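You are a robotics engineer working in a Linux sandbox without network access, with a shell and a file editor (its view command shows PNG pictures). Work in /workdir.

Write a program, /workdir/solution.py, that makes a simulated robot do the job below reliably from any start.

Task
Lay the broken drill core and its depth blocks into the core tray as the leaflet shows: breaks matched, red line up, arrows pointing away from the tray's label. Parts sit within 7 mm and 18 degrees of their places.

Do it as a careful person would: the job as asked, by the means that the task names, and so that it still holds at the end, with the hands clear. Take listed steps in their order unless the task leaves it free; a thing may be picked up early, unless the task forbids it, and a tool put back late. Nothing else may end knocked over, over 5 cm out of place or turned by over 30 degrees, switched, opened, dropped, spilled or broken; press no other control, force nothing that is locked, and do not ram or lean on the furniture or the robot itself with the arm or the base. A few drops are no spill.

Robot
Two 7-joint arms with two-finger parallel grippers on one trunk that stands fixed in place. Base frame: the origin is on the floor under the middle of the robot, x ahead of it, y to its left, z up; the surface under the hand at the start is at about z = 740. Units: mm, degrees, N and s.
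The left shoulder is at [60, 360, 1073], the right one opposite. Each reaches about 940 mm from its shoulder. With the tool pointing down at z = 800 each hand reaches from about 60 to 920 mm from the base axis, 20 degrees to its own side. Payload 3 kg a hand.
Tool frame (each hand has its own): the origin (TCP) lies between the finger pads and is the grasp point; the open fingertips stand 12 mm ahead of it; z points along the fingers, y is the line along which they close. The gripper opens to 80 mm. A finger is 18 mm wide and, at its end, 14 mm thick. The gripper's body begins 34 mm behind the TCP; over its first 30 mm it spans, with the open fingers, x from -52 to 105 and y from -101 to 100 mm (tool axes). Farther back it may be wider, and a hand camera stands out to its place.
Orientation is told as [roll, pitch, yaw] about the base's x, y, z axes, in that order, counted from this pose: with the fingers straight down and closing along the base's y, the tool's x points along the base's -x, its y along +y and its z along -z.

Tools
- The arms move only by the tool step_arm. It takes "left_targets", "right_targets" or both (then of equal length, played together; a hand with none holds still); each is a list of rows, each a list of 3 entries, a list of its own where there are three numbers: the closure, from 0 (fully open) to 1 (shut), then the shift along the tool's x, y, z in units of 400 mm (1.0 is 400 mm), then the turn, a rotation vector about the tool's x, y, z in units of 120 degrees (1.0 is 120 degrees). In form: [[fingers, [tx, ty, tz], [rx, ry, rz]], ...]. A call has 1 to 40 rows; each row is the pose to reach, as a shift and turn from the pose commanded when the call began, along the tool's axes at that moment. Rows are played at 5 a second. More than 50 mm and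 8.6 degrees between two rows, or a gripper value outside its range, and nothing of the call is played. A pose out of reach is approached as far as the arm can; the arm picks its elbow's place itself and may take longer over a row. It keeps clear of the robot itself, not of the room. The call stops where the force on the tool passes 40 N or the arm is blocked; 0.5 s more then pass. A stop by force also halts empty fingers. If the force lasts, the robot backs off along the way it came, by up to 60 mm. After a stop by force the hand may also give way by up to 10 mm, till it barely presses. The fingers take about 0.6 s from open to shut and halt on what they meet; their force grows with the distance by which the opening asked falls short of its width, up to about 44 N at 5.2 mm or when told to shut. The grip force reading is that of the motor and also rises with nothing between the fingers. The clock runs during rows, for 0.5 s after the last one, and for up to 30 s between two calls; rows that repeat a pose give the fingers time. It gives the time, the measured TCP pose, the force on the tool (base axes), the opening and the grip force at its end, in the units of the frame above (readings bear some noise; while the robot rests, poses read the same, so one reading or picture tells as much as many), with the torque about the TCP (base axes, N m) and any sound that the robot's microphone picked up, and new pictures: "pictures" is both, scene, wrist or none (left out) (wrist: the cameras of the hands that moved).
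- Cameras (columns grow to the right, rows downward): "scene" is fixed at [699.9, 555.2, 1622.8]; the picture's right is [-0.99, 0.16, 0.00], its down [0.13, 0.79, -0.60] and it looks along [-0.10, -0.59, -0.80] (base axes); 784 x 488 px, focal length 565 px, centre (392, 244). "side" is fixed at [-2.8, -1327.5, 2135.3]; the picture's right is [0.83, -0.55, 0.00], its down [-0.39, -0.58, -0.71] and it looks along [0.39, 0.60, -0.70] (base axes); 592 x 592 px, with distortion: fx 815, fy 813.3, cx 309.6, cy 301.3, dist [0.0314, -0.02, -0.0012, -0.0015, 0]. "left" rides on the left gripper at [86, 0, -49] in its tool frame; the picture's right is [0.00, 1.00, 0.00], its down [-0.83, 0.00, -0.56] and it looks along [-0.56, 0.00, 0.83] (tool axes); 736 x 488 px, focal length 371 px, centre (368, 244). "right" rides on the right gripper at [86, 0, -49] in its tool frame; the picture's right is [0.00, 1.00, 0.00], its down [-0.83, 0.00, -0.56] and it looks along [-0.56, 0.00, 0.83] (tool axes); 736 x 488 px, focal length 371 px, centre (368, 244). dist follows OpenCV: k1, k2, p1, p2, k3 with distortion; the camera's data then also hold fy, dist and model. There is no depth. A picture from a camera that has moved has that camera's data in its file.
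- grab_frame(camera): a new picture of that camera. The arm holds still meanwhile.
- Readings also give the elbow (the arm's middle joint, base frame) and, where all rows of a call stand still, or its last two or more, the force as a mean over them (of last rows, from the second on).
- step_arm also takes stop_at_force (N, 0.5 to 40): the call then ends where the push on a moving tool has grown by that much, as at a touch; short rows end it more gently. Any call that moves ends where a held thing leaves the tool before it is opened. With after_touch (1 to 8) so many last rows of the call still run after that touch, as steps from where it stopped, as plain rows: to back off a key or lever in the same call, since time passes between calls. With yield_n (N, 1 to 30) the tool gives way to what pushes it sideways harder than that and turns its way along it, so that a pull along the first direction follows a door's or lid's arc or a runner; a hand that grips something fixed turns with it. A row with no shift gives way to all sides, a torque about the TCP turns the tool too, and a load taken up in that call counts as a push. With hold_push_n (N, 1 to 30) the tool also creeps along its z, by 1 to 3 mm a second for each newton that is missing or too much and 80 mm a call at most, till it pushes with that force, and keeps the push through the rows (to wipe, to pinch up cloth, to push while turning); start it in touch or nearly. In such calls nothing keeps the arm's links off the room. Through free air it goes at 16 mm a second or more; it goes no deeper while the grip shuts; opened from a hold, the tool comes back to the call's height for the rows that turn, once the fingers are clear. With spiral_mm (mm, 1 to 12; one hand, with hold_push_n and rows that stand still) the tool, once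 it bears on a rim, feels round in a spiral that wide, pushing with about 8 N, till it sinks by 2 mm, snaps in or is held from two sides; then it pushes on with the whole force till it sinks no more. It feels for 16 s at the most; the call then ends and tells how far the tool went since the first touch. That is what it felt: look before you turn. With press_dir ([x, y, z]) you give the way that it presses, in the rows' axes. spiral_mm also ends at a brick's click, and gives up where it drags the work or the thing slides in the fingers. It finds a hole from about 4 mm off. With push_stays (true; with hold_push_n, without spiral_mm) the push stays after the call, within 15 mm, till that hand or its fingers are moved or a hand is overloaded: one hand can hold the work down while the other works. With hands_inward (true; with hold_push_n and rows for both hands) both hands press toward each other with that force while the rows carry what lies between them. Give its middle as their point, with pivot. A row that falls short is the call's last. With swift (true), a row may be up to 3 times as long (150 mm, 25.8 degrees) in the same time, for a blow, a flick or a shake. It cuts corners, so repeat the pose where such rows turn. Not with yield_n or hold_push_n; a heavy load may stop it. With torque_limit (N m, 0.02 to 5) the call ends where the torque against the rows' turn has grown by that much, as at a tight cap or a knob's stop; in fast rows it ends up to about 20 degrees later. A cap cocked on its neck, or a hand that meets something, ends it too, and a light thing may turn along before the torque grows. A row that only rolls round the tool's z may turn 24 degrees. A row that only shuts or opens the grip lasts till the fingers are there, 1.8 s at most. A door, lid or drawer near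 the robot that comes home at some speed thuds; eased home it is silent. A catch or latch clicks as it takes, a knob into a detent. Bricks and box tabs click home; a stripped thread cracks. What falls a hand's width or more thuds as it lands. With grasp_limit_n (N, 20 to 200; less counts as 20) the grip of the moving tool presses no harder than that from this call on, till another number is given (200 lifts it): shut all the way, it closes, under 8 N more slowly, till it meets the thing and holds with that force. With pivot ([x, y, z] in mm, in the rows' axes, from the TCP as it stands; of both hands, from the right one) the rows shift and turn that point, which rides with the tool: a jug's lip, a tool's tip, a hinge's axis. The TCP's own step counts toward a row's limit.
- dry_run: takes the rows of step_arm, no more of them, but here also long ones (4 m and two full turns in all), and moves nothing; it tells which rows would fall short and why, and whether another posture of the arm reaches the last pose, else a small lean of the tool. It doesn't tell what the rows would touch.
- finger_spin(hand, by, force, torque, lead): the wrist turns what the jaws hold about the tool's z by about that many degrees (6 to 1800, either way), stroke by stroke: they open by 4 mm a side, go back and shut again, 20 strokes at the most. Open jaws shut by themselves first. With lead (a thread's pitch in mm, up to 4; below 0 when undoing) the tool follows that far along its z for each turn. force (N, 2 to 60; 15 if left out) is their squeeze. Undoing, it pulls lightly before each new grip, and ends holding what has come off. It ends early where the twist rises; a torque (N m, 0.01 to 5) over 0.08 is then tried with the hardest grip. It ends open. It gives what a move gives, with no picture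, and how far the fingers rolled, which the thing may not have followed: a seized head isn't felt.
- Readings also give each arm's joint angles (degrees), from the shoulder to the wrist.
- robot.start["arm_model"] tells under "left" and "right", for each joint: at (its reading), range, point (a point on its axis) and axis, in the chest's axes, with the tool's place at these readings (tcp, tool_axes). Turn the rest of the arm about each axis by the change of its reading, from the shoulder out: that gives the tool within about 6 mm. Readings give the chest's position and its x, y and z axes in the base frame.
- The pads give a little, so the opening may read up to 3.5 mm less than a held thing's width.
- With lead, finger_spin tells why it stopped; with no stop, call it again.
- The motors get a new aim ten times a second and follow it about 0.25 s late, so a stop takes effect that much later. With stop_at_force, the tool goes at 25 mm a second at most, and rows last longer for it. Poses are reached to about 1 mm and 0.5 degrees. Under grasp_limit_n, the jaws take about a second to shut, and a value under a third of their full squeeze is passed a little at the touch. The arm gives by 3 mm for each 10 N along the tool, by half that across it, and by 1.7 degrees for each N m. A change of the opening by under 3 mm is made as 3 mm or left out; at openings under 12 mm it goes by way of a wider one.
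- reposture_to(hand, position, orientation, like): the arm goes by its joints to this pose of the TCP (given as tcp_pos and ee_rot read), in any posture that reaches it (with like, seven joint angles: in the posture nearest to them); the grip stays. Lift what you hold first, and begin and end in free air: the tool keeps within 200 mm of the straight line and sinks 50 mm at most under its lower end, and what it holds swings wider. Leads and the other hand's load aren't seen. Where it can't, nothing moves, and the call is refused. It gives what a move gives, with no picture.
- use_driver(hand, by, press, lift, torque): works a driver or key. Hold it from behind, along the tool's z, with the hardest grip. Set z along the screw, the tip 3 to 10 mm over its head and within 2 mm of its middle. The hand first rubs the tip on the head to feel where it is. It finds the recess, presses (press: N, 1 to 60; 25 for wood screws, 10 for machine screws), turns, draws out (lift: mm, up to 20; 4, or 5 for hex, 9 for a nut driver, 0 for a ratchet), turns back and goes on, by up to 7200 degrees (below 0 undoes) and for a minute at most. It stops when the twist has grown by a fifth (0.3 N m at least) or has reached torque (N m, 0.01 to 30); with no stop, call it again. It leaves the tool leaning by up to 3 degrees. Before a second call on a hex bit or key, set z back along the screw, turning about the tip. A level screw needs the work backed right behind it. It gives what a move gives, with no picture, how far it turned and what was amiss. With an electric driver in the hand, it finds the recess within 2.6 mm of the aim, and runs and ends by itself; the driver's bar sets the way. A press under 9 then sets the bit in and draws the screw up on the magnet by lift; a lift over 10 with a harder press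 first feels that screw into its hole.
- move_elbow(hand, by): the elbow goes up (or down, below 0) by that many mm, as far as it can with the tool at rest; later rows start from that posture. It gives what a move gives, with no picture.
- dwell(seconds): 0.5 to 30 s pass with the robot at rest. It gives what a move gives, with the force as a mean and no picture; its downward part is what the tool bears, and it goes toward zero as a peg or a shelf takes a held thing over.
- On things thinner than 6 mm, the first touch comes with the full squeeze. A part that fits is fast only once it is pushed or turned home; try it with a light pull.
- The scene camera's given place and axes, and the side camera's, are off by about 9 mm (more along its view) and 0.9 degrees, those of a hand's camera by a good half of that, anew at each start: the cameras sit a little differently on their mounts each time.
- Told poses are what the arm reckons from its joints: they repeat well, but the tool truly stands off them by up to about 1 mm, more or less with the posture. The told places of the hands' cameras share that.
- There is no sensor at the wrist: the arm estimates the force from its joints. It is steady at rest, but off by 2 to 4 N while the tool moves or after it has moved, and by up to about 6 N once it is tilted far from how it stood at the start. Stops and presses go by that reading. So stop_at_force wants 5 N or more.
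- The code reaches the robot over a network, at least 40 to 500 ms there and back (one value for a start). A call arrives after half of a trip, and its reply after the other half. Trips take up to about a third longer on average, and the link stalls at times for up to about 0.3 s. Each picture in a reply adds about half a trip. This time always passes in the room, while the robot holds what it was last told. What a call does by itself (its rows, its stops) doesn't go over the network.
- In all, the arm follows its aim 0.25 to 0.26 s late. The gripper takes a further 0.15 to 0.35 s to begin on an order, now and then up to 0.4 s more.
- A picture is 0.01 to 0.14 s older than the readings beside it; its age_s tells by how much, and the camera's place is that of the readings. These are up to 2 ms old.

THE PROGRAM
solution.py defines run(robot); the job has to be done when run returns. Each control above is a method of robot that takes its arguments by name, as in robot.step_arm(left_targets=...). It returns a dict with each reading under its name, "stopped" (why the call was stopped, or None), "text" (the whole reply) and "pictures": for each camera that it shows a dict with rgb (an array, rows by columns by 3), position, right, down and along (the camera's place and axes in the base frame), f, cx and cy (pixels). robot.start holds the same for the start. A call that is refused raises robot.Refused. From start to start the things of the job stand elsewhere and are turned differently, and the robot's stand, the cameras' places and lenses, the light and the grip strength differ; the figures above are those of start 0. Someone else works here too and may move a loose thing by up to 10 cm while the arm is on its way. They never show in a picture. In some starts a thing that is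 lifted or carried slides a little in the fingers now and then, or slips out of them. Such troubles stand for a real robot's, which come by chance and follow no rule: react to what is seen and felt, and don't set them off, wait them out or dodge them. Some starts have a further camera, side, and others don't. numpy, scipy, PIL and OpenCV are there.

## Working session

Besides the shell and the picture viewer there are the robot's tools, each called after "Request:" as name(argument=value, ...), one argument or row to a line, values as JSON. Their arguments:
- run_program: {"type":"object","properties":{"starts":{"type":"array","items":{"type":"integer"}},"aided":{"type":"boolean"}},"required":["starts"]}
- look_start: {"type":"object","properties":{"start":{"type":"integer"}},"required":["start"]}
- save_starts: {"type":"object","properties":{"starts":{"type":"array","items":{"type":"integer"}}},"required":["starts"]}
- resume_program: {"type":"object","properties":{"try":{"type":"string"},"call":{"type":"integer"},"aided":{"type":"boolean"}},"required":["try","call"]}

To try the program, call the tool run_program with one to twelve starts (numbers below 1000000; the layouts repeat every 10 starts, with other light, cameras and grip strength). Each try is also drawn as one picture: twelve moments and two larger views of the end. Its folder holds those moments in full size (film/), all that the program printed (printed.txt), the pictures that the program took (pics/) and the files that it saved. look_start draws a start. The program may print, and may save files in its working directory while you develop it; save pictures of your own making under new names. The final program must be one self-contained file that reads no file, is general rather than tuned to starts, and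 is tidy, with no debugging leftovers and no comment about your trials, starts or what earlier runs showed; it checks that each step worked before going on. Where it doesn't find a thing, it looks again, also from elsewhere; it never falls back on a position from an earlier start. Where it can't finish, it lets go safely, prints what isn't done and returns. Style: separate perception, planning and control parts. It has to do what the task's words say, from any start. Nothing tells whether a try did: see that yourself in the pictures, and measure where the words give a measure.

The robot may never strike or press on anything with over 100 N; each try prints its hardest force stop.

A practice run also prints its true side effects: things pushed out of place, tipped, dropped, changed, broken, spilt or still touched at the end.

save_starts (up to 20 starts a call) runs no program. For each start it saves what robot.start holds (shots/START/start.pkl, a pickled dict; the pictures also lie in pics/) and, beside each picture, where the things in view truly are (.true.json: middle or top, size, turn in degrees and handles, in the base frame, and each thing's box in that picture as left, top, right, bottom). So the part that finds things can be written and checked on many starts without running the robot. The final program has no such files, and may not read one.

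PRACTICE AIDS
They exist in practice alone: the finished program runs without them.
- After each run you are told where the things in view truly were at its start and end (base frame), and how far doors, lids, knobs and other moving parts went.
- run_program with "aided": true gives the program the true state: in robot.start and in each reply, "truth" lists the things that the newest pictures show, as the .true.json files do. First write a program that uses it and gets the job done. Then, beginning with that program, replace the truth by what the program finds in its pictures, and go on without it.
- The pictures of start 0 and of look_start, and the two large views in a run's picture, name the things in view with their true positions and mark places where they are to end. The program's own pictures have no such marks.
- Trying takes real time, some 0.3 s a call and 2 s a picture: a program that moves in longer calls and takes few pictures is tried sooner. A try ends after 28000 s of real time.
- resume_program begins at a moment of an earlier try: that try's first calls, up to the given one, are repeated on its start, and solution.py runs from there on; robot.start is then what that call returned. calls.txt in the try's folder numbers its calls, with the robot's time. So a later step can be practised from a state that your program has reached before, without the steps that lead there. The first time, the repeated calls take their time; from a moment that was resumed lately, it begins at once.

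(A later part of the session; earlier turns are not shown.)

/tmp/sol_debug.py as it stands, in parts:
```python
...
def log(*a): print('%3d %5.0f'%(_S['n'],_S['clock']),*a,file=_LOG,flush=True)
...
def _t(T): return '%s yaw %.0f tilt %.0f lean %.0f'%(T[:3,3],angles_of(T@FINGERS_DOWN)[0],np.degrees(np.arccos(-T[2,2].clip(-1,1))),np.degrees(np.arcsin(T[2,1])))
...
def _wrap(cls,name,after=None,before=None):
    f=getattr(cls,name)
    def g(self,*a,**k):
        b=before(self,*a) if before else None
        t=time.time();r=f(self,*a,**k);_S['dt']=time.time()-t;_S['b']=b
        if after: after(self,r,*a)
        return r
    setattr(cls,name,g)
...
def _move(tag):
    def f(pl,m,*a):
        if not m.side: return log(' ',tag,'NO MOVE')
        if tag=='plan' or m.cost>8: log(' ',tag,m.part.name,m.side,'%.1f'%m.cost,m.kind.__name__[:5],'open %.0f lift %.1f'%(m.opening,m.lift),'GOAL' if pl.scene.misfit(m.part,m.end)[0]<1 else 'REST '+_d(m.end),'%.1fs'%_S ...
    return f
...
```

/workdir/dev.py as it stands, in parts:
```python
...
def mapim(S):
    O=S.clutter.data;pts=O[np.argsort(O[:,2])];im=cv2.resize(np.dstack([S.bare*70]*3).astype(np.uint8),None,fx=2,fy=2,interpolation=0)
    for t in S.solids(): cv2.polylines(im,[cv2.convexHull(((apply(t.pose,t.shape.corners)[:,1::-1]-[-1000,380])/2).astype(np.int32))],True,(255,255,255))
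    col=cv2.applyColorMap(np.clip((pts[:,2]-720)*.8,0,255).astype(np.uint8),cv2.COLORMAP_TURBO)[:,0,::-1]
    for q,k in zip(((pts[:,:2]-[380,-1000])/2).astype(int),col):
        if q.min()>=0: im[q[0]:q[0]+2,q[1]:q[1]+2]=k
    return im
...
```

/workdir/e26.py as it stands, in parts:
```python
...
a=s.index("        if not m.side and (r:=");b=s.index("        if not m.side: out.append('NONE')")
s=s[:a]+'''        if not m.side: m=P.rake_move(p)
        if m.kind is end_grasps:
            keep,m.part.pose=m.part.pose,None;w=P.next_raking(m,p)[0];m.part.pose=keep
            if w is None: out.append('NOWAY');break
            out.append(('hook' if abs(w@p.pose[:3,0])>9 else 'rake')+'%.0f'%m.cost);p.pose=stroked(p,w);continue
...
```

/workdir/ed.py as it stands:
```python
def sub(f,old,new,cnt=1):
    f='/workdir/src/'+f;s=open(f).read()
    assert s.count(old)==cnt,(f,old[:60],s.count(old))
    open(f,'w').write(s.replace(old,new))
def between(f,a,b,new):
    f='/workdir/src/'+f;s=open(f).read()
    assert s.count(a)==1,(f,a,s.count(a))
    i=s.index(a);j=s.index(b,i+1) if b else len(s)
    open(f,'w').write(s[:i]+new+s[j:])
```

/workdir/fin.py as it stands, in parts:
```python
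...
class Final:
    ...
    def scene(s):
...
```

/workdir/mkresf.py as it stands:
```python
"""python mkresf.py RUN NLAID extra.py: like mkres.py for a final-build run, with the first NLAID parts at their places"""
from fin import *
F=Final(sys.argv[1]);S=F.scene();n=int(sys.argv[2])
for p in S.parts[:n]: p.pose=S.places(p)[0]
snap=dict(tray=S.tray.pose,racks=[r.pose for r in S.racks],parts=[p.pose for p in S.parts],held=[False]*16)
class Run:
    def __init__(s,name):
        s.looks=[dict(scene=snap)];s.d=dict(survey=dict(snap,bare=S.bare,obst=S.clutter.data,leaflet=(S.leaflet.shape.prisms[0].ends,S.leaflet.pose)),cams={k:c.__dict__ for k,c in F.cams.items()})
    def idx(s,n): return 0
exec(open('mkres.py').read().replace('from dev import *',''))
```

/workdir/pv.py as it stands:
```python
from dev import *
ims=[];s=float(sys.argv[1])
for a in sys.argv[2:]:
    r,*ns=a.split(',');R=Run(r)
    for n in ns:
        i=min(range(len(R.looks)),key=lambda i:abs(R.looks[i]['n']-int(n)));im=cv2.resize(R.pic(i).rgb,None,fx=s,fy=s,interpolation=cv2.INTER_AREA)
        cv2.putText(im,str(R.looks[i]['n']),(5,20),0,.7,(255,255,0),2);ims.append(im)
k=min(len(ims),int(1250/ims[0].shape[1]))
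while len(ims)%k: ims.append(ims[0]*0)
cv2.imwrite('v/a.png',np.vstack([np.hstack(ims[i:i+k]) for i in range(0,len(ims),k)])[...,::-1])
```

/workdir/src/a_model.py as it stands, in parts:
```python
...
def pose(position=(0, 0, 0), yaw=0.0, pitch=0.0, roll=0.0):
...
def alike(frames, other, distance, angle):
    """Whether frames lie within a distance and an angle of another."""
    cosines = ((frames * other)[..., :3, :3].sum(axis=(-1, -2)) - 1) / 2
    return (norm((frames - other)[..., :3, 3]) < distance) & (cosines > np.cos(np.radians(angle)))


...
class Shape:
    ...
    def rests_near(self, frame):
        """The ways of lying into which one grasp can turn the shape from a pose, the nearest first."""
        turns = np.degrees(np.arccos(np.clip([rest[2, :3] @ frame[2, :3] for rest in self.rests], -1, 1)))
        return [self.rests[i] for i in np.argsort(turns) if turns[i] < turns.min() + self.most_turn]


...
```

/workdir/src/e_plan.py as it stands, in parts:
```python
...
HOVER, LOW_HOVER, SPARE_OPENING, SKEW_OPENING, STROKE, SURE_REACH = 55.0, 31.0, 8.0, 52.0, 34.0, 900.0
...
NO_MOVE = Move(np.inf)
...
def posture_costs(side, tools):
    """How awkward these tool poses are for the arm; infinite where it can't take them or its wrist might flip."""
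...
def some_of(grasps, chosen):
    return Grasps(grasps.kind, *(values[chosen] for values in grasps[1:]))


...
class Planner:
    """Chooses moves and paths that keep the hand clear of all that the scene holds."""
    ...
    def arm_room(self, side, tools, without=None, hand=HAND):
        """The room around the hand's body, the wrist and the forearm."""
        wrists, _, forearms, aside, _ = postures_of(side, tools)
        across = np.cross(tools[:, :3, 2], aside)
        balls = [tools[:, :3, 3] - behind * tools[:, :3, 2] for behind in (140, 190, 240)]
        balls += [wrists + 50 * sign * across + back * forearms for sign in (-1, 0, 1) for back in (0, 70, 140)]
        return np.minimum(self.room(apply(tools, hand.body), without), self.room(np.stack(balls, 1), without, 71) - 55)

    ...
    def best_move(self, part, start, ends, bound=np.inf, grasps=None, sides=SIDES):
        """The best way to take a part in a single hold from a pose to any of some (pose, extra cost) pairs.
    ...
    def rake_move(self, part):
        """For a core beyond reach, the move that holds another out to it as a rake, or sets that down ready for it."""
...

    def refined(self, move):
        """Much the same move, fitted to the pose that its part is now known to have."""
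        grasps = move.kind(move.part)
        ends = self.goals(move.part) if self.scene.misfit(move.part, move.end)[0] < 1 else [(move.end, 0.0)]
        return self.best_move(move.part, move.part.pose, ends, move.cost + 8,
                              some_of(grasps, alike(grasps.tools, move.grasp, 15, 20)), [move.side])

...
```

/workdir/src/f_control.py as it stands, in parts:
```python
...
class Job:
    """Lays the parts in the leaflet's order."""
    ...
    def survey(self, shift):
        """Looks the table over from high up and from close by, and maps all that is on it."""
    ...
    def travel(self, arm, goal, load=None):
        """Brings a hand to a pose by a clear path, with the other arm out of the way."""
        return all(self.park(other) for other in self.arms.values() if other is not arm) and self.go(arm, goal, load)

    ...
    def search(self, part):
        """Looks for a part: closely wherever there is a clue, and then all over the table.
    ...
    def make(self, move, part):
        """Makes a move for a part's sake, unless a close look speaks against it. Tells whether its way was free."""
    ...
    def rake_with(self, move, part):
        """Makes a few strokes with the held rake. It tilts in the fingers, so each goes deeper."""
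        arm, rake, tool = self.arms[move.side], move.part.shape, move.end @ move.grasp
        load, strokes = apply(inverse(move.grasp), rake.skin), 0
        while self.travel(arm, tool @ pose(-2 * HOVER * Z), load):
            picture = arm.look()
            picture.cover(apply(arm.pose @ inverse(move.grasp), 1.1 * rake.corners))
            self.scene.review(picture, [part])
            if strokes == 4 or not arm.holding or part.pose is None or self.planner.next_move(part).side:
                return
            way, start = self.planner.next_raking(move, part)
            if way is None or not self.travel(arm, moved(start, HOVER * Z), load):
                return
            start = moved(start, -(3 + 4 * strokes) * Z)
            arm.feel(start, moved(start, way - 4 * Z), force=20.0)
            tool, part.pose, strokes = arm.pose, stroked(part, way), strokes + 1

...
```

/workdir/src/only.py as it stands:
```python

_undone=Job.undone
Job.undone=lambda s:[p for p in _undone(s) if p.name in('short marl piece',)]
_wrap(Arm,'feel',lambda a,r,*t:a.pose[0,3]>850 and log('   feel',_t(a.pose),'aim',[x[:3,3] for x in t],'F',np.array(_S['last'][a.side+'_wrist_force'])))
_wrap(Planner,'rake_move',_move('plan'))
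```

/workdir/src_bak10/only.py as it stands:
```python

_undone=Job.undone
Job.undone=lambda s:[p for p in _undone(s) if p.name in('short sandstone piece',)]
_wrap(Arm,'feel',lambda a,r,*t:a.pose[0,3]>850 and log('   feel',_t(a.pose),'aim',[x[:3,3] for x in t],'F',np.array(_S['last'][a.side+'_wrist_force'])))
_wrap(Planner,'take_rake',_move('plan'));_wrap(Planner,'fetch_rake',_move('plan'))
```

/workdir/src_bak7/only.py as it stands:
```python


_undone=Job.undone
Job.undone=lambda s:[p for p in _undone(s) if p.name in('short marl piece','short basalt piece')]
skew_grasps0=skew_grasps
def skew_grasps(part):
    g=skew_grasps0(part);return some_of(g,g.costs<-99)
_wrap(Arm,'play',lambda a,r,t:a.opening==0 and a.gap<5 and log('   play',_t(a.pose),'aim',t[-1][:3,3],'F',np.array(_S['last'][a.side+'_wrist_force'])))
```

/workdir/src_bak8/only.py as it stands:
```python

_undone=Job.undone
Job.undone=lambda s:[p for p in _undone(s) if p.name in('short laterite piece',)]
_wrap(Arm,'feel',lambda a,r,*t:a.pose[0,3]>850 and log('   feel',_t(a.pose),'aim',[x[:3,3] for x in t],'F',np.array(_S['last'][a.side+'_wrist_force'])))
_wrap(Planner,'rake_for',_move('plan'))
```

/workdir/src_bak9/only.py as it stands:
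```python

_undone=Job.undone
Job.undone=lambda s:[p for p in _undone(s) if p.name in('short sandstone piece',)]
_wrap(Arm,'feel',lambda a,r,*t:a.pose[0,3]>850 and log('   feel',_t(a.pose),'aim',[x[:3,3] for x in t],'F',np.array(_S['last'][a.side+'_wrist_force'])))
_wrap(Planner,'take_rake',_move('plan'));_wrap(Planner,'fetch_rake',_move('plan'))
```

View /workdir/v/a.png

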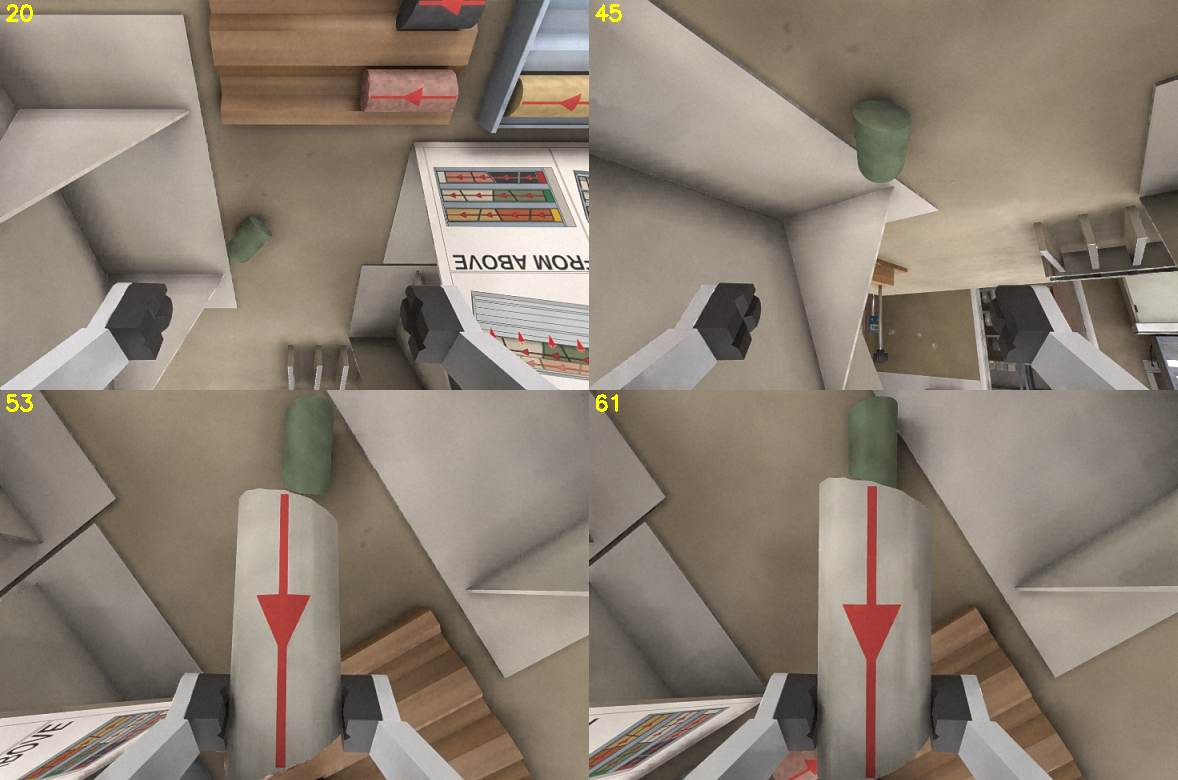

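```bash
cd /workdir && cat src/raketest.py; cat mkres.py; wc -l src_bak10/[a-z]_*.py src/[a-z]_*.py | grep -v model; diff src_bak10/e_plan.py src/e_plan.py; diff src_bak10/f_control.py src/f_control.py
```

```text
def run(robot):
    np.set_printoptions(precision=1,suppress=True,linewidth=200)
    arm=Arm(robot,'right');arm.opening=0;R0=arm.pose.copy()
    def true():
        o=robot.grab_frame(camera='scene');T=o['truth'];T=T['things'] if isinstance(T,dict) else T
        t=[t for t in T if t['name']=='short laterite piece']
        if not t:
            o=robot.grab_frame(camera='right');T=o['truth'];T=T['things'] if isinstance(T,dict) else T
            t=[t for t in T if t['name']=='short laterite piece']
        g=[t for t in T if t['name']=='long granite piece']
        return (np.array(t[0]['centre'],float) if t else np.full(3,np.nan)),robot.dwell(seconds=.5)['right_wrist_force'],g and (g[0]['centre'],g[0].get('tilt'))
    def at(p): T=R0.copy();T[:3,3]=p;return T
    n=np.array([-5.4,33.6,0])/34
    for p0,p1 in ((3,3),(5,9),(8,12)):
        c=true()[0];s=c+np.array([930.8-999.2,-531.1+530.7,0]);s[2]=813.9
        print('stroke',p0,p1,c)
        arm.move(at(s+30*Z));arm.feel(at(s-p0*Z),force=20)
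        for k in np.linspace(0,1,6):
            arm.feel(at(s+34*k*n-(p0+(p1-p0)*k)*Z),force=20);c1,F,g=true()
            print('  %.0f'%(34*k),'z %.1f'%(arm.pose[2,3]-s[2]),'moved %.1f'%((c1-c)@n),F,g)
        arm.move(moved(arm.pose,10*Z),arm.pose@pose(-110*Z));print('  after %.1f'%((true()[0]-c)@n))
"""python mkres.py RUN CALL extra.py -> solution.py that restores the scene of that moment (dev only)"""
from dev import *
import base64
R=Run(sys.argv[1]);i=R.idx(int(sys.argv[2]))
nxt=R.looks[min(i+1,len(R.looks)-1)]['scene']
def plain(o):
    if isinstance(o,np.ndarray): return ('ARR',o.dtype.str,o.shape,o.tobytes())
    if isinstance(o,dict): return {k:plain(v) for k,v in o.items()}
    if isinstance(o,(list,tuple)): return [plain(v) for v in o]
    if isinstance(o,np.generic): return o.item()
    return o
blob=base64.b85encode(zlib.compress(pickle.dumps(plain(dict(survey=R.d['survey'],scene=nxt,cams=R.d['cams']))))).decode()
open('src/restore.py','w').write('''

import base64
def _unplain(o):
    if isinstance(o,tuple): return np.frombuffer(o[3],o[1]).reshape(o[2]).copy()
    if isinstance(o,dict): return {k:_unplain(v) for k,v in o.items()}
    if isinstance(o,list): return [_unplain(v) for v in o]
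    return o
def _restore(j,shift):
    D=_unplain(pickle.loads(zlib.decompress(base64.b85decode(%r))))
    j.arms['left'].robot.start.setdefault('arm_model',{'left': {'at': [1.23, -5.77, 0.22, 131.94, 0.04, 53.86, 1.47], 'range': [[-164.0, 164.0], [-99.0, 99.0], [-164.0, 164.0], [6.0, 174.0], [-164.0, 164.0], [-33.0, 179.0], [-209.0, 119.0]], 'point': [[60.0, 360.0, 0.0], [60.0, 360.0, 0.0], [28.2, 360.7, 314.4], [110.3, 358.6, 322.7], [468.8, 349.6, 162.7], [468.8, 349.6, 162.7], [556.8, 347.4, 55.7]], 'axis': [[0.0, 0.0, -1.0], [0.0215, 0.9998, 0.0], [0.1006, -0.0022, -0.9949], [0.0252, 0.9997, 0.0004], [-0.8071, 0.0201, 0.5901], [0.0248, 0.9997, -0.0002], [0.0004, 0.0002, 1.0]], 'slides': [False, False, False, False, False, False, False], 'tcp': [556.7, 347.4, -44.3], 'tool_axes': [[-1.0, -0.0009, 0.0004], [-0.0009, 1.0, -0.0002], [-0.0004, -0.0002, -1.0]]}, 'right': {'at': [23.09, 10.28, 3.02, 115.12, -0.71, 54.62, 26.46], 'range': [[-164.0, 164.0], [-99.0, 99.0], [-164.0, 164.0], [6.0, 174.0], [-164.0, 164.0], [-33.0, 179.0], [-209.0, 119.0]], 'point': [[60.0, -360.0, 0.0], [60.0, -360.0, 0.0], [111.9, -337.9, 310.9], [184.7, -302.1, 296.2], [508.3, -142.3, 141.2], [508.3, -142.3, 141.2], [587.1, -103.2, 34.2]], 'axis': [[0.0, 0.0, 1.0], [-0.3921, 0.9199, 0.0], [0.1641, 0.0699, 0.984], [-0.4392, 0.8983, 0.0094], [0.7301, 0.363, -0.579], [-0.4456, 0.8952, -0.0007], [0.0002, -0.0006, -1.0]], 'slides': [False, False, False, False, False, False, False], 'tcp': [587.1, -103.2, -65.8], 'tool_axes': [[-1.0, 0.0, -0.0002], [0.0, 1.0, -0.0006], [0.0002, -0.0006, -1.0]]}})
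    v,d,S=D['survey'],D['scene'],j.scene
    for k,a in j.arms.items(): a.camera.__dict__.update(D['cams'][k])
    S.tray.pose=d['tray'];S.height=v['tray'][2,3];S.racks=[Thing(RACK,r) for r in d['racks']];S.bare=v['bare'].copy();S.clutter=cKDTree(v['obst'])
    if v['leaflet']: S.leaflet=Thing(leaflet_stand(v['leaflet'][0]),v['leaflet'][1])
    for p,T,h in zip(S.parts,d['parts'],d['held']):p.pose=T;p.held=h
    S.find_outline();_S['survey']=v
    return True
Job.survey=_restore
'''%blob)
os.system('./mk.sh src/debug.py src/restore.py '+' '.join(sys.argv[3:]))
   247 src_bak10/b_percept.py
   262 src_bak10/c_find.py
   262 src_bak10/d_scene.py
   502 src_bak10/e_plan.py
   412 src_bak10/f_control.py
   247 src/b_percept.py
   262 src/c_find.py
   268 src/d_scene.py
   523 src/e_plan.py
   408 src/f_control.py
  4135 total
19a20,22
> # One stroke with a held core: the way that its lowest point goes from a spot, while it slopes down toward a heading.
> Raking = namedtuple("Raking", "way spot heading slope")
> 
116a120,127
> @functools.cache
> def end_grasps(part):
>     """The square grasps by which a core, held at its very end, sticks far out ahead of the hand."""
>     return grasps_from(end_grasps, part.shape, [
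>         (pose(sign * (part.shape.length / 2 - inset) * X, roll=roll), 9.0, sign * pitch, 2 * Core.RADIUS + SPARE_OPENING, 20 / inset)
>         for sign in (1, -1) for inset in (5, 12, 20) for roll in np.arange(-180, 180, 4.5) for pitch in (30, 40, 50)])
> 
> 
173a185,193
> def rake_starts(raking, core, frame):
>     """The (pose, cost) pairs in which a core, rolled as it is in some frame, can start a raking."""
>     starts = []
>     for turn, (yaw, pitch) in itertools.product((0, 20, -20), ((0, raking.slope), (180, -raking.slope))):
>         start = pose(raking.spot, bearing(raking.heading, X, Y) + turn + yaw, pitch, angles_of(frame)[2])
>         starts.append((moved(start, raking.spot - min(apply(start, core.corners), key=Z.dot)), abs(turn) / 10))
>     return starts
> 
> 
392,403c412,415
<     def rakes(self, part):
<         """The cores that may serve to rake a part in, should it lie beyond reach; loose and long ones first."""
<         far = part.can_roll and norm(part.pose[:3, 3] - SHOULDERS[side_near(part)]) > SURE_REACH
<         return sorted((other for other in self.scene.known_parts(part) if far and other.can_roll),
<                       key=lambda other: 20 * (self.scene.misfit(other)[0] < 12) - other.shape.length)
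< 
<     def raking(self, part, rake):
<         """The stroke by which a held core's far end rolls another nearer: its way, and (pose, cost) pairs to start in.
< 
<         There are no such pairs where the part has no room to roll, or would only roll past the arm.
<         """
<         outward = unit((part.pose[:3, 3] - SHOULDERS[side_near(part)]) * (1, 1, 0))
---
>     def rakings(self, part):
>         """How a held core can bring a far one nearer, the straighter way first: by rolling it, or by its far rim."""
>         top = part.pose[:3, 3] + Core.RADIUS * Z
>         outward = unit((top - SHOULDERS[side_near(part)]) * (1, 1, 0))
405,426c417,442
<         way, starts = STROKE * unit(along - outward), []
<         ahead = apply(stroked(part, 1.5 * way)[None], part.shape.skin)
<         if norm(along - outward) > 0.1 and self.room(ahead + 4 * Z, part) > 2:
<             spot = part.pose[:3, 3] - along * (part.shape.length / 2 - 13) - way / 4 + Core.RADIUS * Z
<             for turn, (yaw, pitch) in itertools.product((0, 20, -20), ((0, 14), (180, -14))):
<                 start = pose(spot, bearing(outward, X, Y) + turn + yaw, pitch, angles_of(rake.pose)[2])
<                 tip = min(apply(start, rake.shape.corners), key=Z.dot)
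<                 starts.append((moved(start, spot - tip), abs(turn) / 10))
<         return way, starts
< 
<     def hold_out(self, part, rake, frame):
<         """The move that takes a rake up from a pose and holds it out to a part."""
<         return self.best_move(rake, frame, self.raking(part, rake)[1], sides=[side_near(part)])
< 
<     def take_rake(self, part):
<         return first_move(self.hold_out(part, rake, rake.pose) for rake in self.rakes(part))
< 
<     def fetch_rake(self, part):
<         """A move that sets a core down where it can be taken up as a rake."""
<         def handy_rests(rake):
<             rests = self.rests(rake, rake.shape.rests_near(rake.pose)[:1], False)[:12]
<             return [(rest, extra) for rest, extra in rests if self.hold_out(part, rake, rest).side]
---
>         across, back = STROKE * unit(along - outward), -STROKE * unit(along)
>         rim = max(apply(part.pose, part.shape.corners), key=(Z + 0.3 * unit(along)).dot)
>         rakings = [Raking(across, top - along * (part.shape.length / 2 - 13) - across / 4, outward, 14),
>                    Raking(back, rim - back / 4 - 2 * Z, along, 17)]
>         return [raking for raking in sorted(rakings, key=lambda raking: raking.way @ outward)
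>                 if raking.way @ outward < -STROKE / 10
>                 and self.room(apply(stroked(part, 1.5 * raking.way)[None], part.shape.skin) + 4 * Z, part) > 2]
> 
>     def rake_move(self, part):
>         """For a core beyond reach, the move that holds another out to it as a rake, or sets that down ready for it."""
>         def hold_out(raking, rake, frame):
>             starts = rake_starts(raking, rake.shape, frame)
>             return self.best_move(rake, frame, starts, np.inf, end_grasps(rake), [side_near(part)])
> 
>         def moves():
>             for raking in self.rakings(part):
>                 yield from (hold_out(raking, rake, rake.pose) for rake in rakes)
>                 for rake in rakes:
>                     rests = self.rests(rake, rake.shape.rests_near(rake.pose)[:1], False)[:12]
>                     yield self.best_move(rake, rake.pose, [pair for pair in rests if hold_out(raking, rake, pair[0]).side])
> 
>         if not part.can_roll or norm(part.pose[:3, 3] - SHOULDERS[side_near(part)]) < SURE_REACH:
>             return NO_MOVE
>         rakes = sorted((other for other in self.scene.known_parts(part) if other.can_roll),
>                        key=lambda other: 20 * (self.scene.misfit(other)[0] < 12) - other.shape.length)
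>         return first_move(moves())
428c444,449
<         return first_move(self.best_move(rake, rake.pose, handy_rests(rake)) for rake in self.rakes(part))
---
>     def next_raking(self, move, part):
>         """The way of the held rake's next stroke, and the tool's pose at its start; None for both if there is none."""
>         for raking in self.rakings(part):
>             if (ready := self.release(move, rake_starts(raking, move.part.shape, move.end))).cost < 60:
>                 return raking.way, ready.end @ move.grasp
>         return None, None
228,229c228,229
<             move = self.planner.next_move(part)
<             if not (self.make(move, part) if move.side else self.rake_in(part)):
---
>             move = first_move(plan(part) for plan in (self.planner.next_move, self.planner.rake_move))
>             if not (move.side and self.make(move, part)):
239a240,241
>             elif move.kind is end_grasps:
>                 return self.rake_in(move, part)
273,277c275,278
<     def rake_in(self, part):
<         """Rolls a core that lies beyond reach nearer with another, and puts that back. Tells whether it got to."""
<         if not (move := self.planner.take_rake(part)).side:
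<             return (move := self.planner.fetch_rake(part)).side and self.make(move, part)
<         if not (move := self.approach(move)).side or part.pose is None:
---
>     def rake_in(self, move, part):
>         """Takes a core up as a rake, brings a part nearer with it and puts it back. Tells whether the part came."""
>         rest, before = move.part.pose, part.pose
>         if before is None or not self.pick(move).side:
279,282c280
<         rake = Thing(move.part.shape, move.part.pose)
<         if not self.pick(move).side:
<             return False
<         strokes = self.rake_with(move, rake, part)
---
>         self.rake_with(move, part)
284,285c282,283
<             self.put(move._replace(end=rake.pose))
<         return strokes > 0
---
>             self.put(move._replace(end=rest))
>         return part.pose is None or not alike(part.pose, before, 8, 180)
287,290c285,288
<     def rake_with(self, move, rake, part):
<         """Makes a few strokes with the held rake, and tells how many. It tilts in the fingers, so each goes deeper."""
<         arm, tool = self.arms[move.side], move.end @ move.grasp
<         load, strokes = apply(inverse(move.grasp), rake.shape.skin), 0
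---
>     def rake_with(self, move, part):
>         """Makes a few strokes with the held rake. It tilts in the fingers, so each goes deeper."""
>         arm, rake, tool = self.arms[move.side], move.part.shape, move.end @ move.grasp
>         load, strokes = apply(inverse(move.grasp), rake.skin), 0
293c291
<             picture.cover(apply(arm.pose @ inverse(move.grasp), 1.1 * rake.shape.corners))
---
>             picture.cover(apply(arm.pose @ inverse(move.grasp), 1.1 * rake.corners))
296,301c294,298
<                 break
<             way, starts = self.planner.raking(part, rake)
<             ready = self.planner.release(move, starts)
<             if not (ready.side and self.travel(arm, moved(ready.end @ move.grasp, HOVER * Z), load)):
<                 break
<             start = moved(ready.end @ move.grasp, -(3 + 4 * strokes) * Z)
---
>                 return
>             way, start = self.planner.next_raking(move, part)
>             if way is None or not self.travel(arm, moved(start, HOVER * Z), load):
>                 return
>             start = moved(start, -(3 + 4 * strokes) * Z)
304d300
<         return strokes
312c308
<             if not arm.holding or move.kind is square_grasps and abs(arm.gap + SPARE_OPENING - move.opening) > 4:
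---
>             if not arm.holding or move.kind is not skew_grasps and abs(arm.gap + SPARE_OPENING - move.opening) > 4:
343c339
<             if move.kind is square_grasps:
---
>             if move.kind is not skew_grasps:
369c365
<         if alike(arm.pose, tool, 4 if move.kind is square_grasps else 10, 3) or alike(arm.pose, entry, 3, 3):
---
>         if alike(arm.pose, tool, 10 if move.kind is skew_grasps else 4, 3) or alike(arm.pose, entry, 3, 3):
```

```bash
cd /workdir && python - <<'EOF'
from fin import *
S=Final('055_start107').scene()
cv2.imwrite('v/a.png',mapim(S)[...,::-1])
EOF
```

```text
(no output)
```

View /workdir/v/a.png

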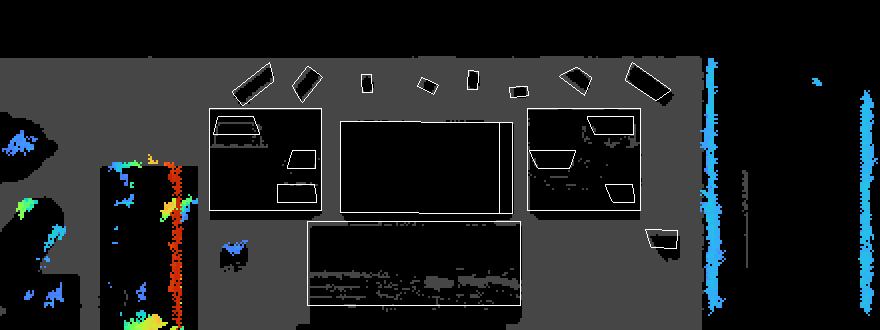

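```bash
cd /workdir && cat > src/hooktest.py <<'EOF'

SURE_REACH=0
_eg=end_grasps
def end_grasps(part):
    g=_eg(part);return some_of(g,(g.costs>3)&(np.abs(g.tools[:,0,2])>.7))
_wrap(Arm,'feel',lambda a,r,*t:len(t)==2 and log('   feel',_t(a.pose),'aim',[x[:3,3] for x in t],'F',np.array(_S['last'][a.side+'_wrist_force'])))
_wrap(Planner,'rake_move',_move('plan'))
def _test(j):
    j.survey(0);S=j.scene;p=[q for q in S.parts if q.name=='short limestone piece'][0]
    Planner.next_move=lambda s,q:NO_MOVE
    for yaw in (4,176):
        for _ in range(3):
            end=pose((850,335,S.height),yaw)@p.shape.rests_near(p.pose)[0]
            if alike(p.pose,end,15,25): break
            m=j.planner.best_move(p,p.pose,[(end,0)])
            if not m.side: m=j.planner.best_move(p,p.pose,[(pose((850,335,S.height),90)@p.shape.rests_near(p.pose)[0],0)])
            j.make(m,p);j.search(p)
        for _ in range(3):
            m=j.planner.rake_move(p)
            if not m.side: break
            log('made',j.make(m,p));j.search(p)
            if p.pose[0,3]<800: break
Job.run=_test
EOF
python mkresf.py 055_start107 7 src/only.py src/hooktest.py
```

```text
2205 solution.py
```

Request:
resume_program(
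  try="055_start107",
  call=156,
)

```text
start 107: the program ran to its end; ended at 792 s after 197 calls; force stops 0; side effects: none; picture: runs/060_start107/film.png
truly, at the start (base frame, mm): yellow depth block middle [552.0, -144.0, 760.0], turned 154.0 degrees; short laterite piece middle [549.0, -389.0, 758.0], turned -39.0 degrees; long laterite piece middle [548.0, 293.0, 758.0], turned -125.0 degrees; short sandstone piece middle [537.0, 156.0, 758.0], turned -127.0 degrees; long sandstone piece middle [548.0, -487.0, 758.0], turned -52.0 degrees; green depth block middle [540.0, -54.0, 760.0], turned -92.0 degrees; long marl piece middle [632.0, 221.0, 766.0], turned -90.0 degrees; short marl piece middle [877.0, -532.0, 758.0], turned -83.0 degrees; long limestone piece middle [632.0, -526.0, 766.0], turned 90.0 degrees; short limestone piece middle [858.0, 323.0, 758.0], turned 88.0 degrees; red depth block middle [564.0, 39.0, 760.0], turned 5.0 degrees; short basalt piece middle [700.0, -397.0, 766.0], turned -90.0 degrees; long basalt piece middle [700.0, 106.0, 766.0], turned -90.0 degrees; short granite piece middle [768.0, 240.0, 766.0], turned 90.0 degrees; long granite piece middle [768.0, -406.0, 766.0], turned -90.0 degrees; white depth block middle [548.0, -266.0, 760.0], turned 92.0 degrees
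truly, at the end (base frame, mm): yellow depth block middle [773.0, -17.0, 765.0], turned 91.0 degrees; short laterite piece middle [774.0, -59.0, 763.0], turned -90.0 degrees; long laterite piece middle [773.0, -129.0, 763.0], turned -90.0 degrees; short sandstone piece middle [773.0, -199.0, 763.0], turned -90.0 degrees; long sandstone piece middle [774.0, -263.0, 763.0], turned -90.0 degrees; green depth block middle [715.0, -16.0, 765.0], turned -90.0 degrees; long marl piece middle [716.0, -75.0, 763.0], turned -90.0 degrees; short marl piece middle [956.0, -565.0, 758.0], turned -37.0 degrees; long limestone piece middle [571.0, -202.0, 758.0], turned -1.0 degrees; short limestone piece middle [854.0, 335.0, 758.0], turned 176.0 degrees; red depth block middle [564.0, 39.0, 760.0], turned 5.0 degrees; short basalt piece middle [700.0, -397.0, 766.0], turned -90.0 degrees; long basalt piece middle [700.0, 106.0, 766.0], turned -90.0 degrees; short granite piece middle [768.0, 240.0, 766.0], turned 90.0 degrees; long granite piece middle [768.0, -406.0, 766.0], turned -90.0 degrees; white depth block middle [548.0, -266.0, 760.0], turned 92.0 degrees
The short limestone piece slipped out of the hand.
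Not done: the short marl piece is not at its place in the tray.
```

```bash
cd /workdir && grep -v "PLACE\|tray True\|SEARCHED" runs/060_start107/log.txt | cut -c1-170 | uniq | head -90
```

```text
  6   346    measure short limestone piece [858.4 326.3 757.9][87.7  0.  -0.1]  scores [8.2 8.3 8.2]
  7   350    feel [857.2 325.9 761.4] yaw 88 tilt 9 lean -9 aim [array([850.8, 326.6, 805.3]), array([857.9, 326.3, 760.9])] F [0.4 0.6 3.4]
  8   351    grip l 0 gap 35.5 [857.2 325.9 761.3] yaw 88 tilt 9 lean -9 F [-0.2  1.4  3.6]
 11   354    hold [-0.2  0.1  0.5][-0.1  0.6 -0.1] 
 13   358    grip l 44 gap 44.5 [849.9 335.1 761.6] yaw 90 tilt 9 lean -9 F [0.3 2.4 1.4]
 15   360    measure short limestone piece [850.7 335.8 757.9][89.9  0.  -0.3]  scores [7.6 7.7 7.7 7.6 3.4 7.6]
 17   362    measure short limestone piece [850.4 335.4 757.9][89.9  0.  -0.1]  scores [7.6 7.6 7.6 1.7 1.5 1.7 0. ]
 18   366    feel [850.1 335.5 760.7] yaw 90 tilt 5 lean -5 aim [array([846.5, 335.4, 805.8]), array([850.1, 335.4, 760.9])] F [0.5 1.9 0.2]
 19   368    grip l 0 gap 35.5 [850.2 335.5 760.7] yaw 90 tilt 5 lean -5 F [0.3 1.8 0.1]
 23   372    hold [-0.9 -0.   0.4][0.  0.4 0.9] 
 25   377    grip l 44 gap 43.5 [849.4 336.4 761.2] yaw 90 tilt 6 lean -6 F [1.3 2.2 1. ]
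 27   378    measure short limestone piece [850.2 336.3 757.9][89.8  0.   0. ]  scores [7.8 7.8 7.8 7.8 4.1 7.8]
 29   380    measure short limestone piece [850.  336.2 757.9][89.9  0.  -0.5]  scores [7.2 7.2 7.2 1.7 1.3 1.8 0. ]
 30   384    feel [849.9 336.4 760.8] yaw 90 tilt 5 lean -5 aim [array([845.9, 336.2, 805.8]), array([849.8, 336.2, 760.9])] F [ 1.9 -0.4  1.5]
 31   386    grip l 0 gap 35.5 [849.9 336.4 761. ] yaw 90 tilt 5 lean -5 F [2.1 0.  1.5]
 34   389    hold [-0.3 -0.   0.3][0.2 0.6 0.5] 
 36   393    grip l 44 gap 43.5 [849.1 335.9 761.1] yaw 90 tilt 5 lean -5 F [0.1 0.4 1.5]
 38   395    measure short limestone piece [849.1 336.1 757.9][89.9  0.  -0.3]  scores [8.1 8.1 8.1]
 38   395   plan long limestone piece right 3.6 squar open 44 lift 0.0 REST [ 568.  -200.   757.9][ 0. -0.  0.] 0.7s
 43   407    measure long limestone piece [ 632.2 -526.3  765.9][89.6 -0.   0.5]  scores [8.8 8.8 8.8]
 44   411    feel [ 632.1 -526.3  775.6] yaw 90 tilt 1 lean 1 aim [array([ 632.6, -526.3,  820.3]), array([ 632.3, -526.3,  775.3])] F [-0.9 -2.   0.9]
 45   412    grip r 0 gap 35.5 [ 632.1 -526.3  775.6] yaw 90 tilt 1 lean 1 F [-0.4 -1.6  0.9]
 49   420    hold [-1.5 -0.2  1. ][ 0.3  0.2 -0.6] 
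 52   426    grip r 44 gap 44.5 [ 569.6 -199.9  767.1] yaw -1 tilt 1 lean 0 F [-0.2 -1.2  3.1]
 54   428    measure long limestone piece [ 568.8 -200.3  757.9][-0.6  0.   0.2]  scores [9.9 9.9 9.9]
 54   428 made True
 54   428   plan long limestone piece left 12.8 end_g open 44 lift 0.0 REST [822.6 328.2 803.2][18.3 14.   0.2] 0.0s
 61   444    measure long limestone piece [ 568.9 -200.4  757.9][-0.9  0.  -0.4]  scores [8.6 8.6 8.6]
 61   444   refined long limestone piece left 10.8 end_g open 44 lift 0.0 REST [822.6 328.2 803.2][18.3 14.   0.2] 0.0s
 62   448    feel [ 534.1 -200.6  763.5] yaw 174 tilt 50 lean -4 aim [array([ 533.6, -203.4,  808.4]), array([ 533.6, -200.2,  763.5])] F [1.1 0.4 2.3]
 63   450    grip l 0 gap 35.8 [ 533.7 -199.6  763.3] yaw 174 tilt 50 lean -4 F [-0.1  0.3  1.6]
 67   461    measure short limestone piece None  scores [0.4 0.  0.  0. ]
 67   461    LOST short limestone piece None 
 70   471    hold [ 0.1 -0.2  0.4][-0.4  0.4  0.3] 
 72   478    grip l 44 gap 43.8 [ 533.2 -200.4  764.4] yaw 175 tilt 51 lean -4 F [-0.6  0.6  2.7]
 75   481    measure long limestone piece [ 568.9 -200.3  757.9][-1.   0.  -0.5]  scores [9.4 9.4 9.4]
 75   481 made True
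 78   490    FOUND short limestone piece [849.1 335.8 757.9][89.9  0.   1.6] 
 78   490   plan long limestone piece left 12.8 end_g open 44 lift 0.0 REST [824.6 325.5 803.1][18.2 14.  -0.5] 0.0s
 82   499    measure long limestone piece [ 569.  -200.2  757.9][-1.1  0.  -0.4]  scores [9.3 9.3 9.2]
 82   499   refined long limestone piece left 10.8 end_g open 44 lift 0.0 REST [824.6 325.5 803.1][18.2 14.  -0.5] 0.0s
 83   504    feel [ 533.2 -200.4  763.7] yaw 174 tilt 50 lean -4 aim [array([ 533.7, -203.2,  808.4]), array([ 533.7, -200. ,  763.5])] F [0.9 1.2 1.2]
 84   506    grip l 0 gap 35.8 [ 533.3 -200.4  763.7] yaw 174 tilt 50 lean -4 F [1.5 0.6 0.9]
 88   517    measure short limestone piece None  scores [1.1 0.  0.  0.1 0.1 1.7]
 88   517    LOST short limestone piece None 
 91   527    hold [0.6 0.2 0.1][0.5 0.6 0.5] 
 93   533    grip l 44 gap 43.8 [ 533.  -199.9  763.6] yaw 174 tilt 50 lean -3 F [1.4 0.8 1.1]
 95   535    measure long limestone piece [ 568.9 -200.5  757.9][-1.2  0.  -0.3]  scores [9.1 9.1 9.1]
 95   535 made True
 99   546    FOUND short limestone piece [848.9 335.7 757.9][89.9  0.   1.2] 
101   550    measure short limestone piece [849.3 335.9 757.9][89.8  0.   0.1]  scores [8.1 8.1 8.1]
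102   554    feel [846.5 336.  766.7] yaw 87 tilt 20 lean -18 aim [array([832.8, 336. , 808.9]), array([846.7, 335.9, 766.1])] F [0.1 1.  2. ]
103   555    grip l 0 gap 35.5 [846.6 336.  766.8] yaw 87 tilt 20 lean -18 F [-0.2  0.6  1.3]
107   567    ! stopped in row 7 (left hand): the held thing left the tool; the commanded pose is now the  []
108   568    short left [849.6 333.2 823. ] yaw -142 tilt 18 lean -2 aim [849.8 332.4 797.1] yaw 173 tilt 21 lean -18 q [ -12.   60.   24.   69.  -46.   49. -114.]
111   575    FOUND short limestone piece [858.8 340.2 757.9][-134.2   -0.    17.9] 
113   581    measure short limestone piece [858.4 340.1 757.9][-133.8    0.    17.8]  scores [9.9 9.9 9.9]
113   581   refined short limestone piece left 9.7 squar open 44 lift 0.0 REST [850.  335.  757.9][176.  -0.  18.] 0.0s
114   585    feel [852.4 328.8 769.2] yaw -139 tilt 24 lean -14 aim [array([859.8, 322.2, 813.1]), array([852.1, 329.5, 769.3])] F [-0.4 -0.5  2. ]
115   587    grip l 0 gap 35.5 [852.4 328.8 769.3] yaw -139 tilt 24 lean -14 F [-0.7 -0.2  2.4]
118   591    hold [-0.8  0.7  0.9][-0.2  0.6  0.5] 
120   596    grip l 44 gap 44.5 [837.7 333.4 769.4] yaw 171 tilt 24 lean -14 F [ 1.1 -0.6  3.4]
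122   597    measure short limestone piece [850.4 335.  757.9][176.4   0.   17.3]  scores [9.  9.2 9.2]
122   597   plan long limestone piece left 12.3 end_g open 44 lift 0.0 REST [855.2 337.1 803. ][-3.6 17.  -0.3] 0.0s
124   603    measure long limestone piece [ 569.2 -200.8  757.9][-1.2  0.  -0.6]  scores [9.4 9.4 9.4]
124   603   refined long limestone piece left 12.2 end_g open 44 lift 0.0 REST [855.2 337.1 803. ][-3.6 17.  -0.3] 0.0s
125   608    feel [ 533.3 -200.4  763.4] yaw 169 tilt 50 lean -9 aim [array([ 533.8, -207.4,  808. ]), array([ 533.9, -200.8,  763.5])] F [0.8 1.6 2.9]
126   610    grip l 0 gap 35.8 [ 533.3 -200.4  763.5] yaw 169 tilt 50 lean -9 F [1.2 1.1 2.9]
131   623    measure short limestone piece None  scores [0. 0. 0. 0.]
131   623    LOST short limestone piece None 
134   634    hold [ 0.4 -0.5  0.1][-0.4  0.3  0.5] 
136   640    grip l 44 gap 43.8 [ 533.8 -200.1  763.9] yaw 170 tilt 51 lean -8 F [1.5 0.3 1. ]
138   642    measure long limestone piece [ 569.7 -201.2  757.9][-1.1  0.  -1.2]  scores [8.5 8.5 8.5]
138   642 made True
141   651    FOUND short limestone piece [850.5 334.9 757.9][176.4  -0.   18.2] 
141   651   plan long limestone piece left 12.3 end_g open 44 lift 0.0 REST [855.2 337.6 802.9][-3.6 17.  -1.2] 0.0s
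145   661    measure long limestone piece [ 569.6 -201.1  757.9][-1.   0.  -1.1]  scores [9.5 9.6 9.6]
145   661   refined long limestone piece left 12.3 end_g open 44 lift 0.0 REST [855.2 337.6 802.9][-3.6 17.  -1.2] 0.0s
146   665    feel [ 534.9 -201.7  763.3] yaw 170 tilt 51 lean -8 aim [array([ 534.2, -207.4,  808.1]), array([ 534.4, -201.2,  763.5])] F [2.1 0.9 1.9]
147   667    grip l 0 gap 35.8 [ 534.9 -201.8  763.4] yaw 170 tilt 51 lean -8 F [1.8 0.3 2. ]
151   679    measure short limestone piece None  scores [0. 0. 0. 0.]
151   679    LOST short limestone piece None 
155   691    hold [-0.2  0.1 -1.1][0.8 3.1 1.8] 
155   691   release NO MOVE
157   694    hold [-0.1  0.2  0.2][-0.1  0.1  0.3] 
157   694   release NO MOVE
159   698    hold [-0.1 -0.2 -0.1][-0.1  0.   0.4] 
159   698   release NO MOVE
161   701    hold [-0.1  0.1 -0.2][ 0.1 -0.   0. ] 
161   701   release NO MOVE
```

```bash
cd /workdir && python pv.py .55 060,67,88,131,151,155,157; grep -v "PLACE\|tray True\|SEARCHED" runs/060_start107/log.txt | cut -c1-170 | uniq | sed -n 91,130p
```

```text
163   704    hold [ 0.  -0.2  0.3][-0.1  0.1  0.1] 
163   704   release NO MOVE
165   707    hold [0.  0.1 0.1][-0.   0.  -0.1] 
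165   707   release NO MOVE
166   712    ! stopped in row 11 (left hand): the force on the tool changed by as much as was asked; the  []
167   713    short left [ 534.1 -200.8  763.3] yaw 171 tilt 54 lean -5 aim [ 534.2 -200.9  751.9] yaw 171 tilt 53 lean -5 q [ 43.  56.  17.  88. -98.  52. -56.]
168   714    grip l 44 gap 43.8 [ 534.1 -200.8  763.3] yaw 171 tilt 54 lean -5 F [1.  1.5 2.5]
170   716    measure long limestone piece [ 569.4 -201.8  757.9][-1.5  0.  -0.6]  scores [9.1 9.2 9.2]
170   716 made True
173   726    FOUND short limestone piece [850.6 334.8 757.9][176.4  -0.   18.4] 
173   726   plan long limestone piece left 14.7 end_g open 44 lift 0.0 REST [855.6 325.3 802.9][16.4 17.  -0.6] 0.0s
176   733    measure long limestone piece [ 569.4 -201.8  757.9][-1.5  0.  -0.4]  scores [8.9 9.  9. ]
176   733   refined long limestone piece left 12.7 end_g open 44 lift 0.0 REST [855.6 325.3 802.9][16.4 17.  -0.6] 0.0s
177   738    feel [ 535.1 -199.5  763.4] yaw -170 tilt 51 lean 10 aim [array([ 534.3, -192.6,  807.9]), array([ 534.1, -200. ,  763.5])] F [2.2 0.1 1.3]
178   740    grip l 0 gap 35.8 [ 535.  -199.6  763.6] yaw -170 tilt 51 lean 10 F [ 1.7 -0.6  1. ]
182   751    measure short limestone piece None  scores [0. 0. 0. 0.]
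182   751    LOST short limestone piece None 
186   766    hold [-1.  -0.2  0. ][-0.3  0.8  0.7] 
188   771    grip l 44 gap 43.8 [ 534.9 -199.9  763.5] yaw -169 tilt 51 lean 10 F [1.6 0.5 1.8]
190   773    measure long limestone piece [ 569.6 -202.5  757.9][-1.4  0.  -0.6]  scores [9. 9. 9.]
190   773 made True
194   784    FOUND short limestone piece [850.4 335.1 757.9][176.3  -0.   18.5] 
197   792 END real 388s cpu 49s 212 MB worst seen [inf inf] max q5 105.6
```

View /workdir/v/a.png

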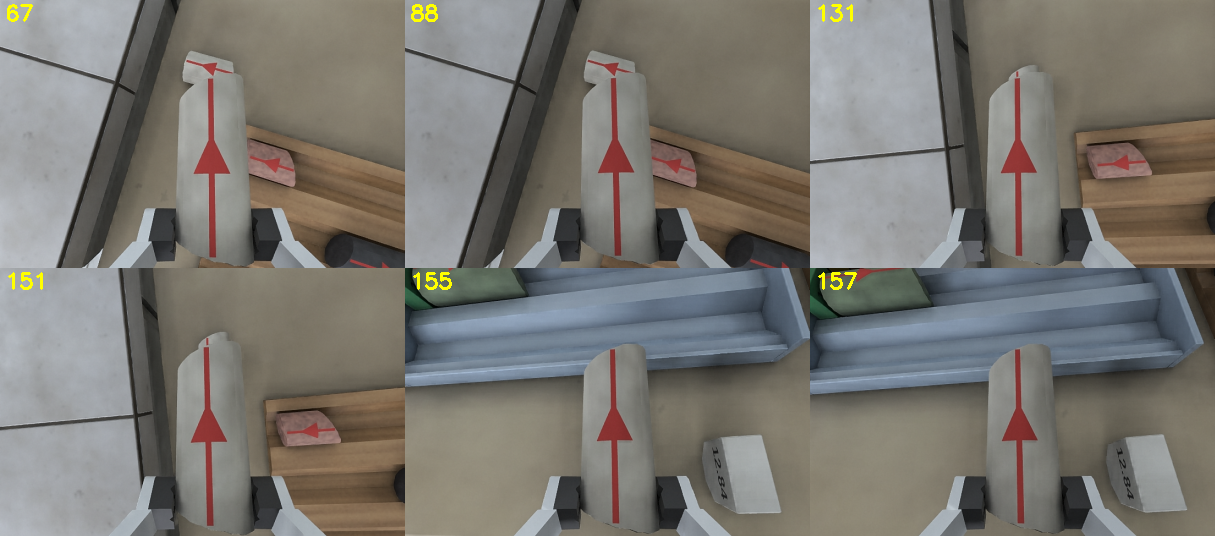

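```bash
cd /workdir && python - <<'EOF'
from ed import *
sub('e_plan.py','''    def refined(self, move):
''','''    def views_past_rake(self, side, tool):
        """Tool poses behind a stroke and off to its sides, where the held rake hides nothing; the roomier one first."""
        tools = tool @ np.array([pose((0, y, -2 * HOVER)) for y in (70, -70)])
        return tools[np.argsort(posture_costs(side, tools) - self.arm_room(side, tools))]

    def refined(self, move):
''')
sub('f_control.py','''        while self.travel(arm, tool @ pose(-2 * HOVER * Z), load):
''','''        while any(self.travel(arm, view, load) for view in self.planner.views_past_rake(arm.side, tool)):
''')
sub('hooktest.py','for yaw in (4,176):','for yaw in (176,160):')
EOF
python mkresf.py 055_start107 7 src/only.py src/hooktest.py
```

```text
2210 solution.py
```

Request:
resume_program(
  try="055_start107",
  call=156,
)

```text
start 107: the program ran to its end; ended at 791 s after 187 calls; force stops 0; side effects: none; picture: runs/061_start107/film.png
truly, at the start (base frame, mm): yellow depth block middle [552.0, -144.0, 760.0], turned 154.0 degrees; short laterite piece middle [549.0, -389.0, 758.0], turned -39.0 degrees; long laterite piece middle [548.0, 293.0, 758.0], turned -125.0 degrees; short sandstone piece middle [537.0, 156.0, 758.0], turned -127.0 degrees; long sandstone piece middle [548.0, -487.0, 758.0], turned -52.0 degrees; green depth block middle [540.0, -54.0, 760.0], turned -92.0 degrees; long marl piece middle [632.0, 221.0, 766.0], turned -90.0 degrees; short marl piece middle [877.0, -532.0, 758.0], turned -83.0 degrees; long limestone piece middle [632.0, -526.0, 766.0], turned 90.0 degrees; short limestone piece middle [858.0, 323.0, 758.0],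 turned 88.0 degrees; red depth block middle [564.0, 39.0, 760.0], turned 5.0 degrees; short basalt piece middle [700.0, -397.0, 766.0], turned -90.0 degrees; long basalt piece middle [700.0, 106.0, 766.0], turned -90.0 degrees; short granite piece middle [768.0, 240.0, 766.0], turned 90.0 degrees; long granite piece middle [768.0, -406.0, 766.0], turned -90.0 degrees; white depth block middle [548.0, -266.0, 760.0], turned 92.0 degrees
truly, at the end (base frame, mm): yellow depth block middle [773.0, -17.0, 765.0], turned 91.0 degrees; short laterite piece middle [774.0, -59.0, 763.0], turned -90.0 degrees; long laterite piece middle [773.0, -129.0, 763.0], turned -90.0 degrees; short sandstone piece middle [773.0, -199.0, 763.0], turned -90.0 degrees; long sandstone piece middle [774.0, -263.0, 763.0], turned -90.0 degrees; green depth block middle [715.0, -16.0, 765.0], turned -90.0 degrees; long marl piece middle [716.0, -75.0, 763.0], turned -90.0 degrees; short marl piece middle [956.0, -565.0, 758.0], turned -37.0 degrees; long limestone piece middle [569.0, -223.0, 758.0], turned 0.0 degrees; short limestone piece middle [823.0, 317.0, 758.0], turned 174.0 degrees; red depth block middle [564.0, 39.0, 760.0], turned 5.0 degrees; short basalt piece middle [700.0, -397.0, 766.0], turned -90.0 degrees; long basalt piece middle [695.0, 104.0, 766.0], turned -88.0 degrees; short granite piece middle [758.0, 241.0, 766.0], turned 92.0 degrees; long granite piece middle [552.0, -145.0, 758.0], turned 0.0 degrees; white depth block middle [548.0, -271.0, 760.0], turned 90.0 degrees
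The long limestone piece slipped out of the hand.
Not done: the short marl piece is not at its place in the tray.
```

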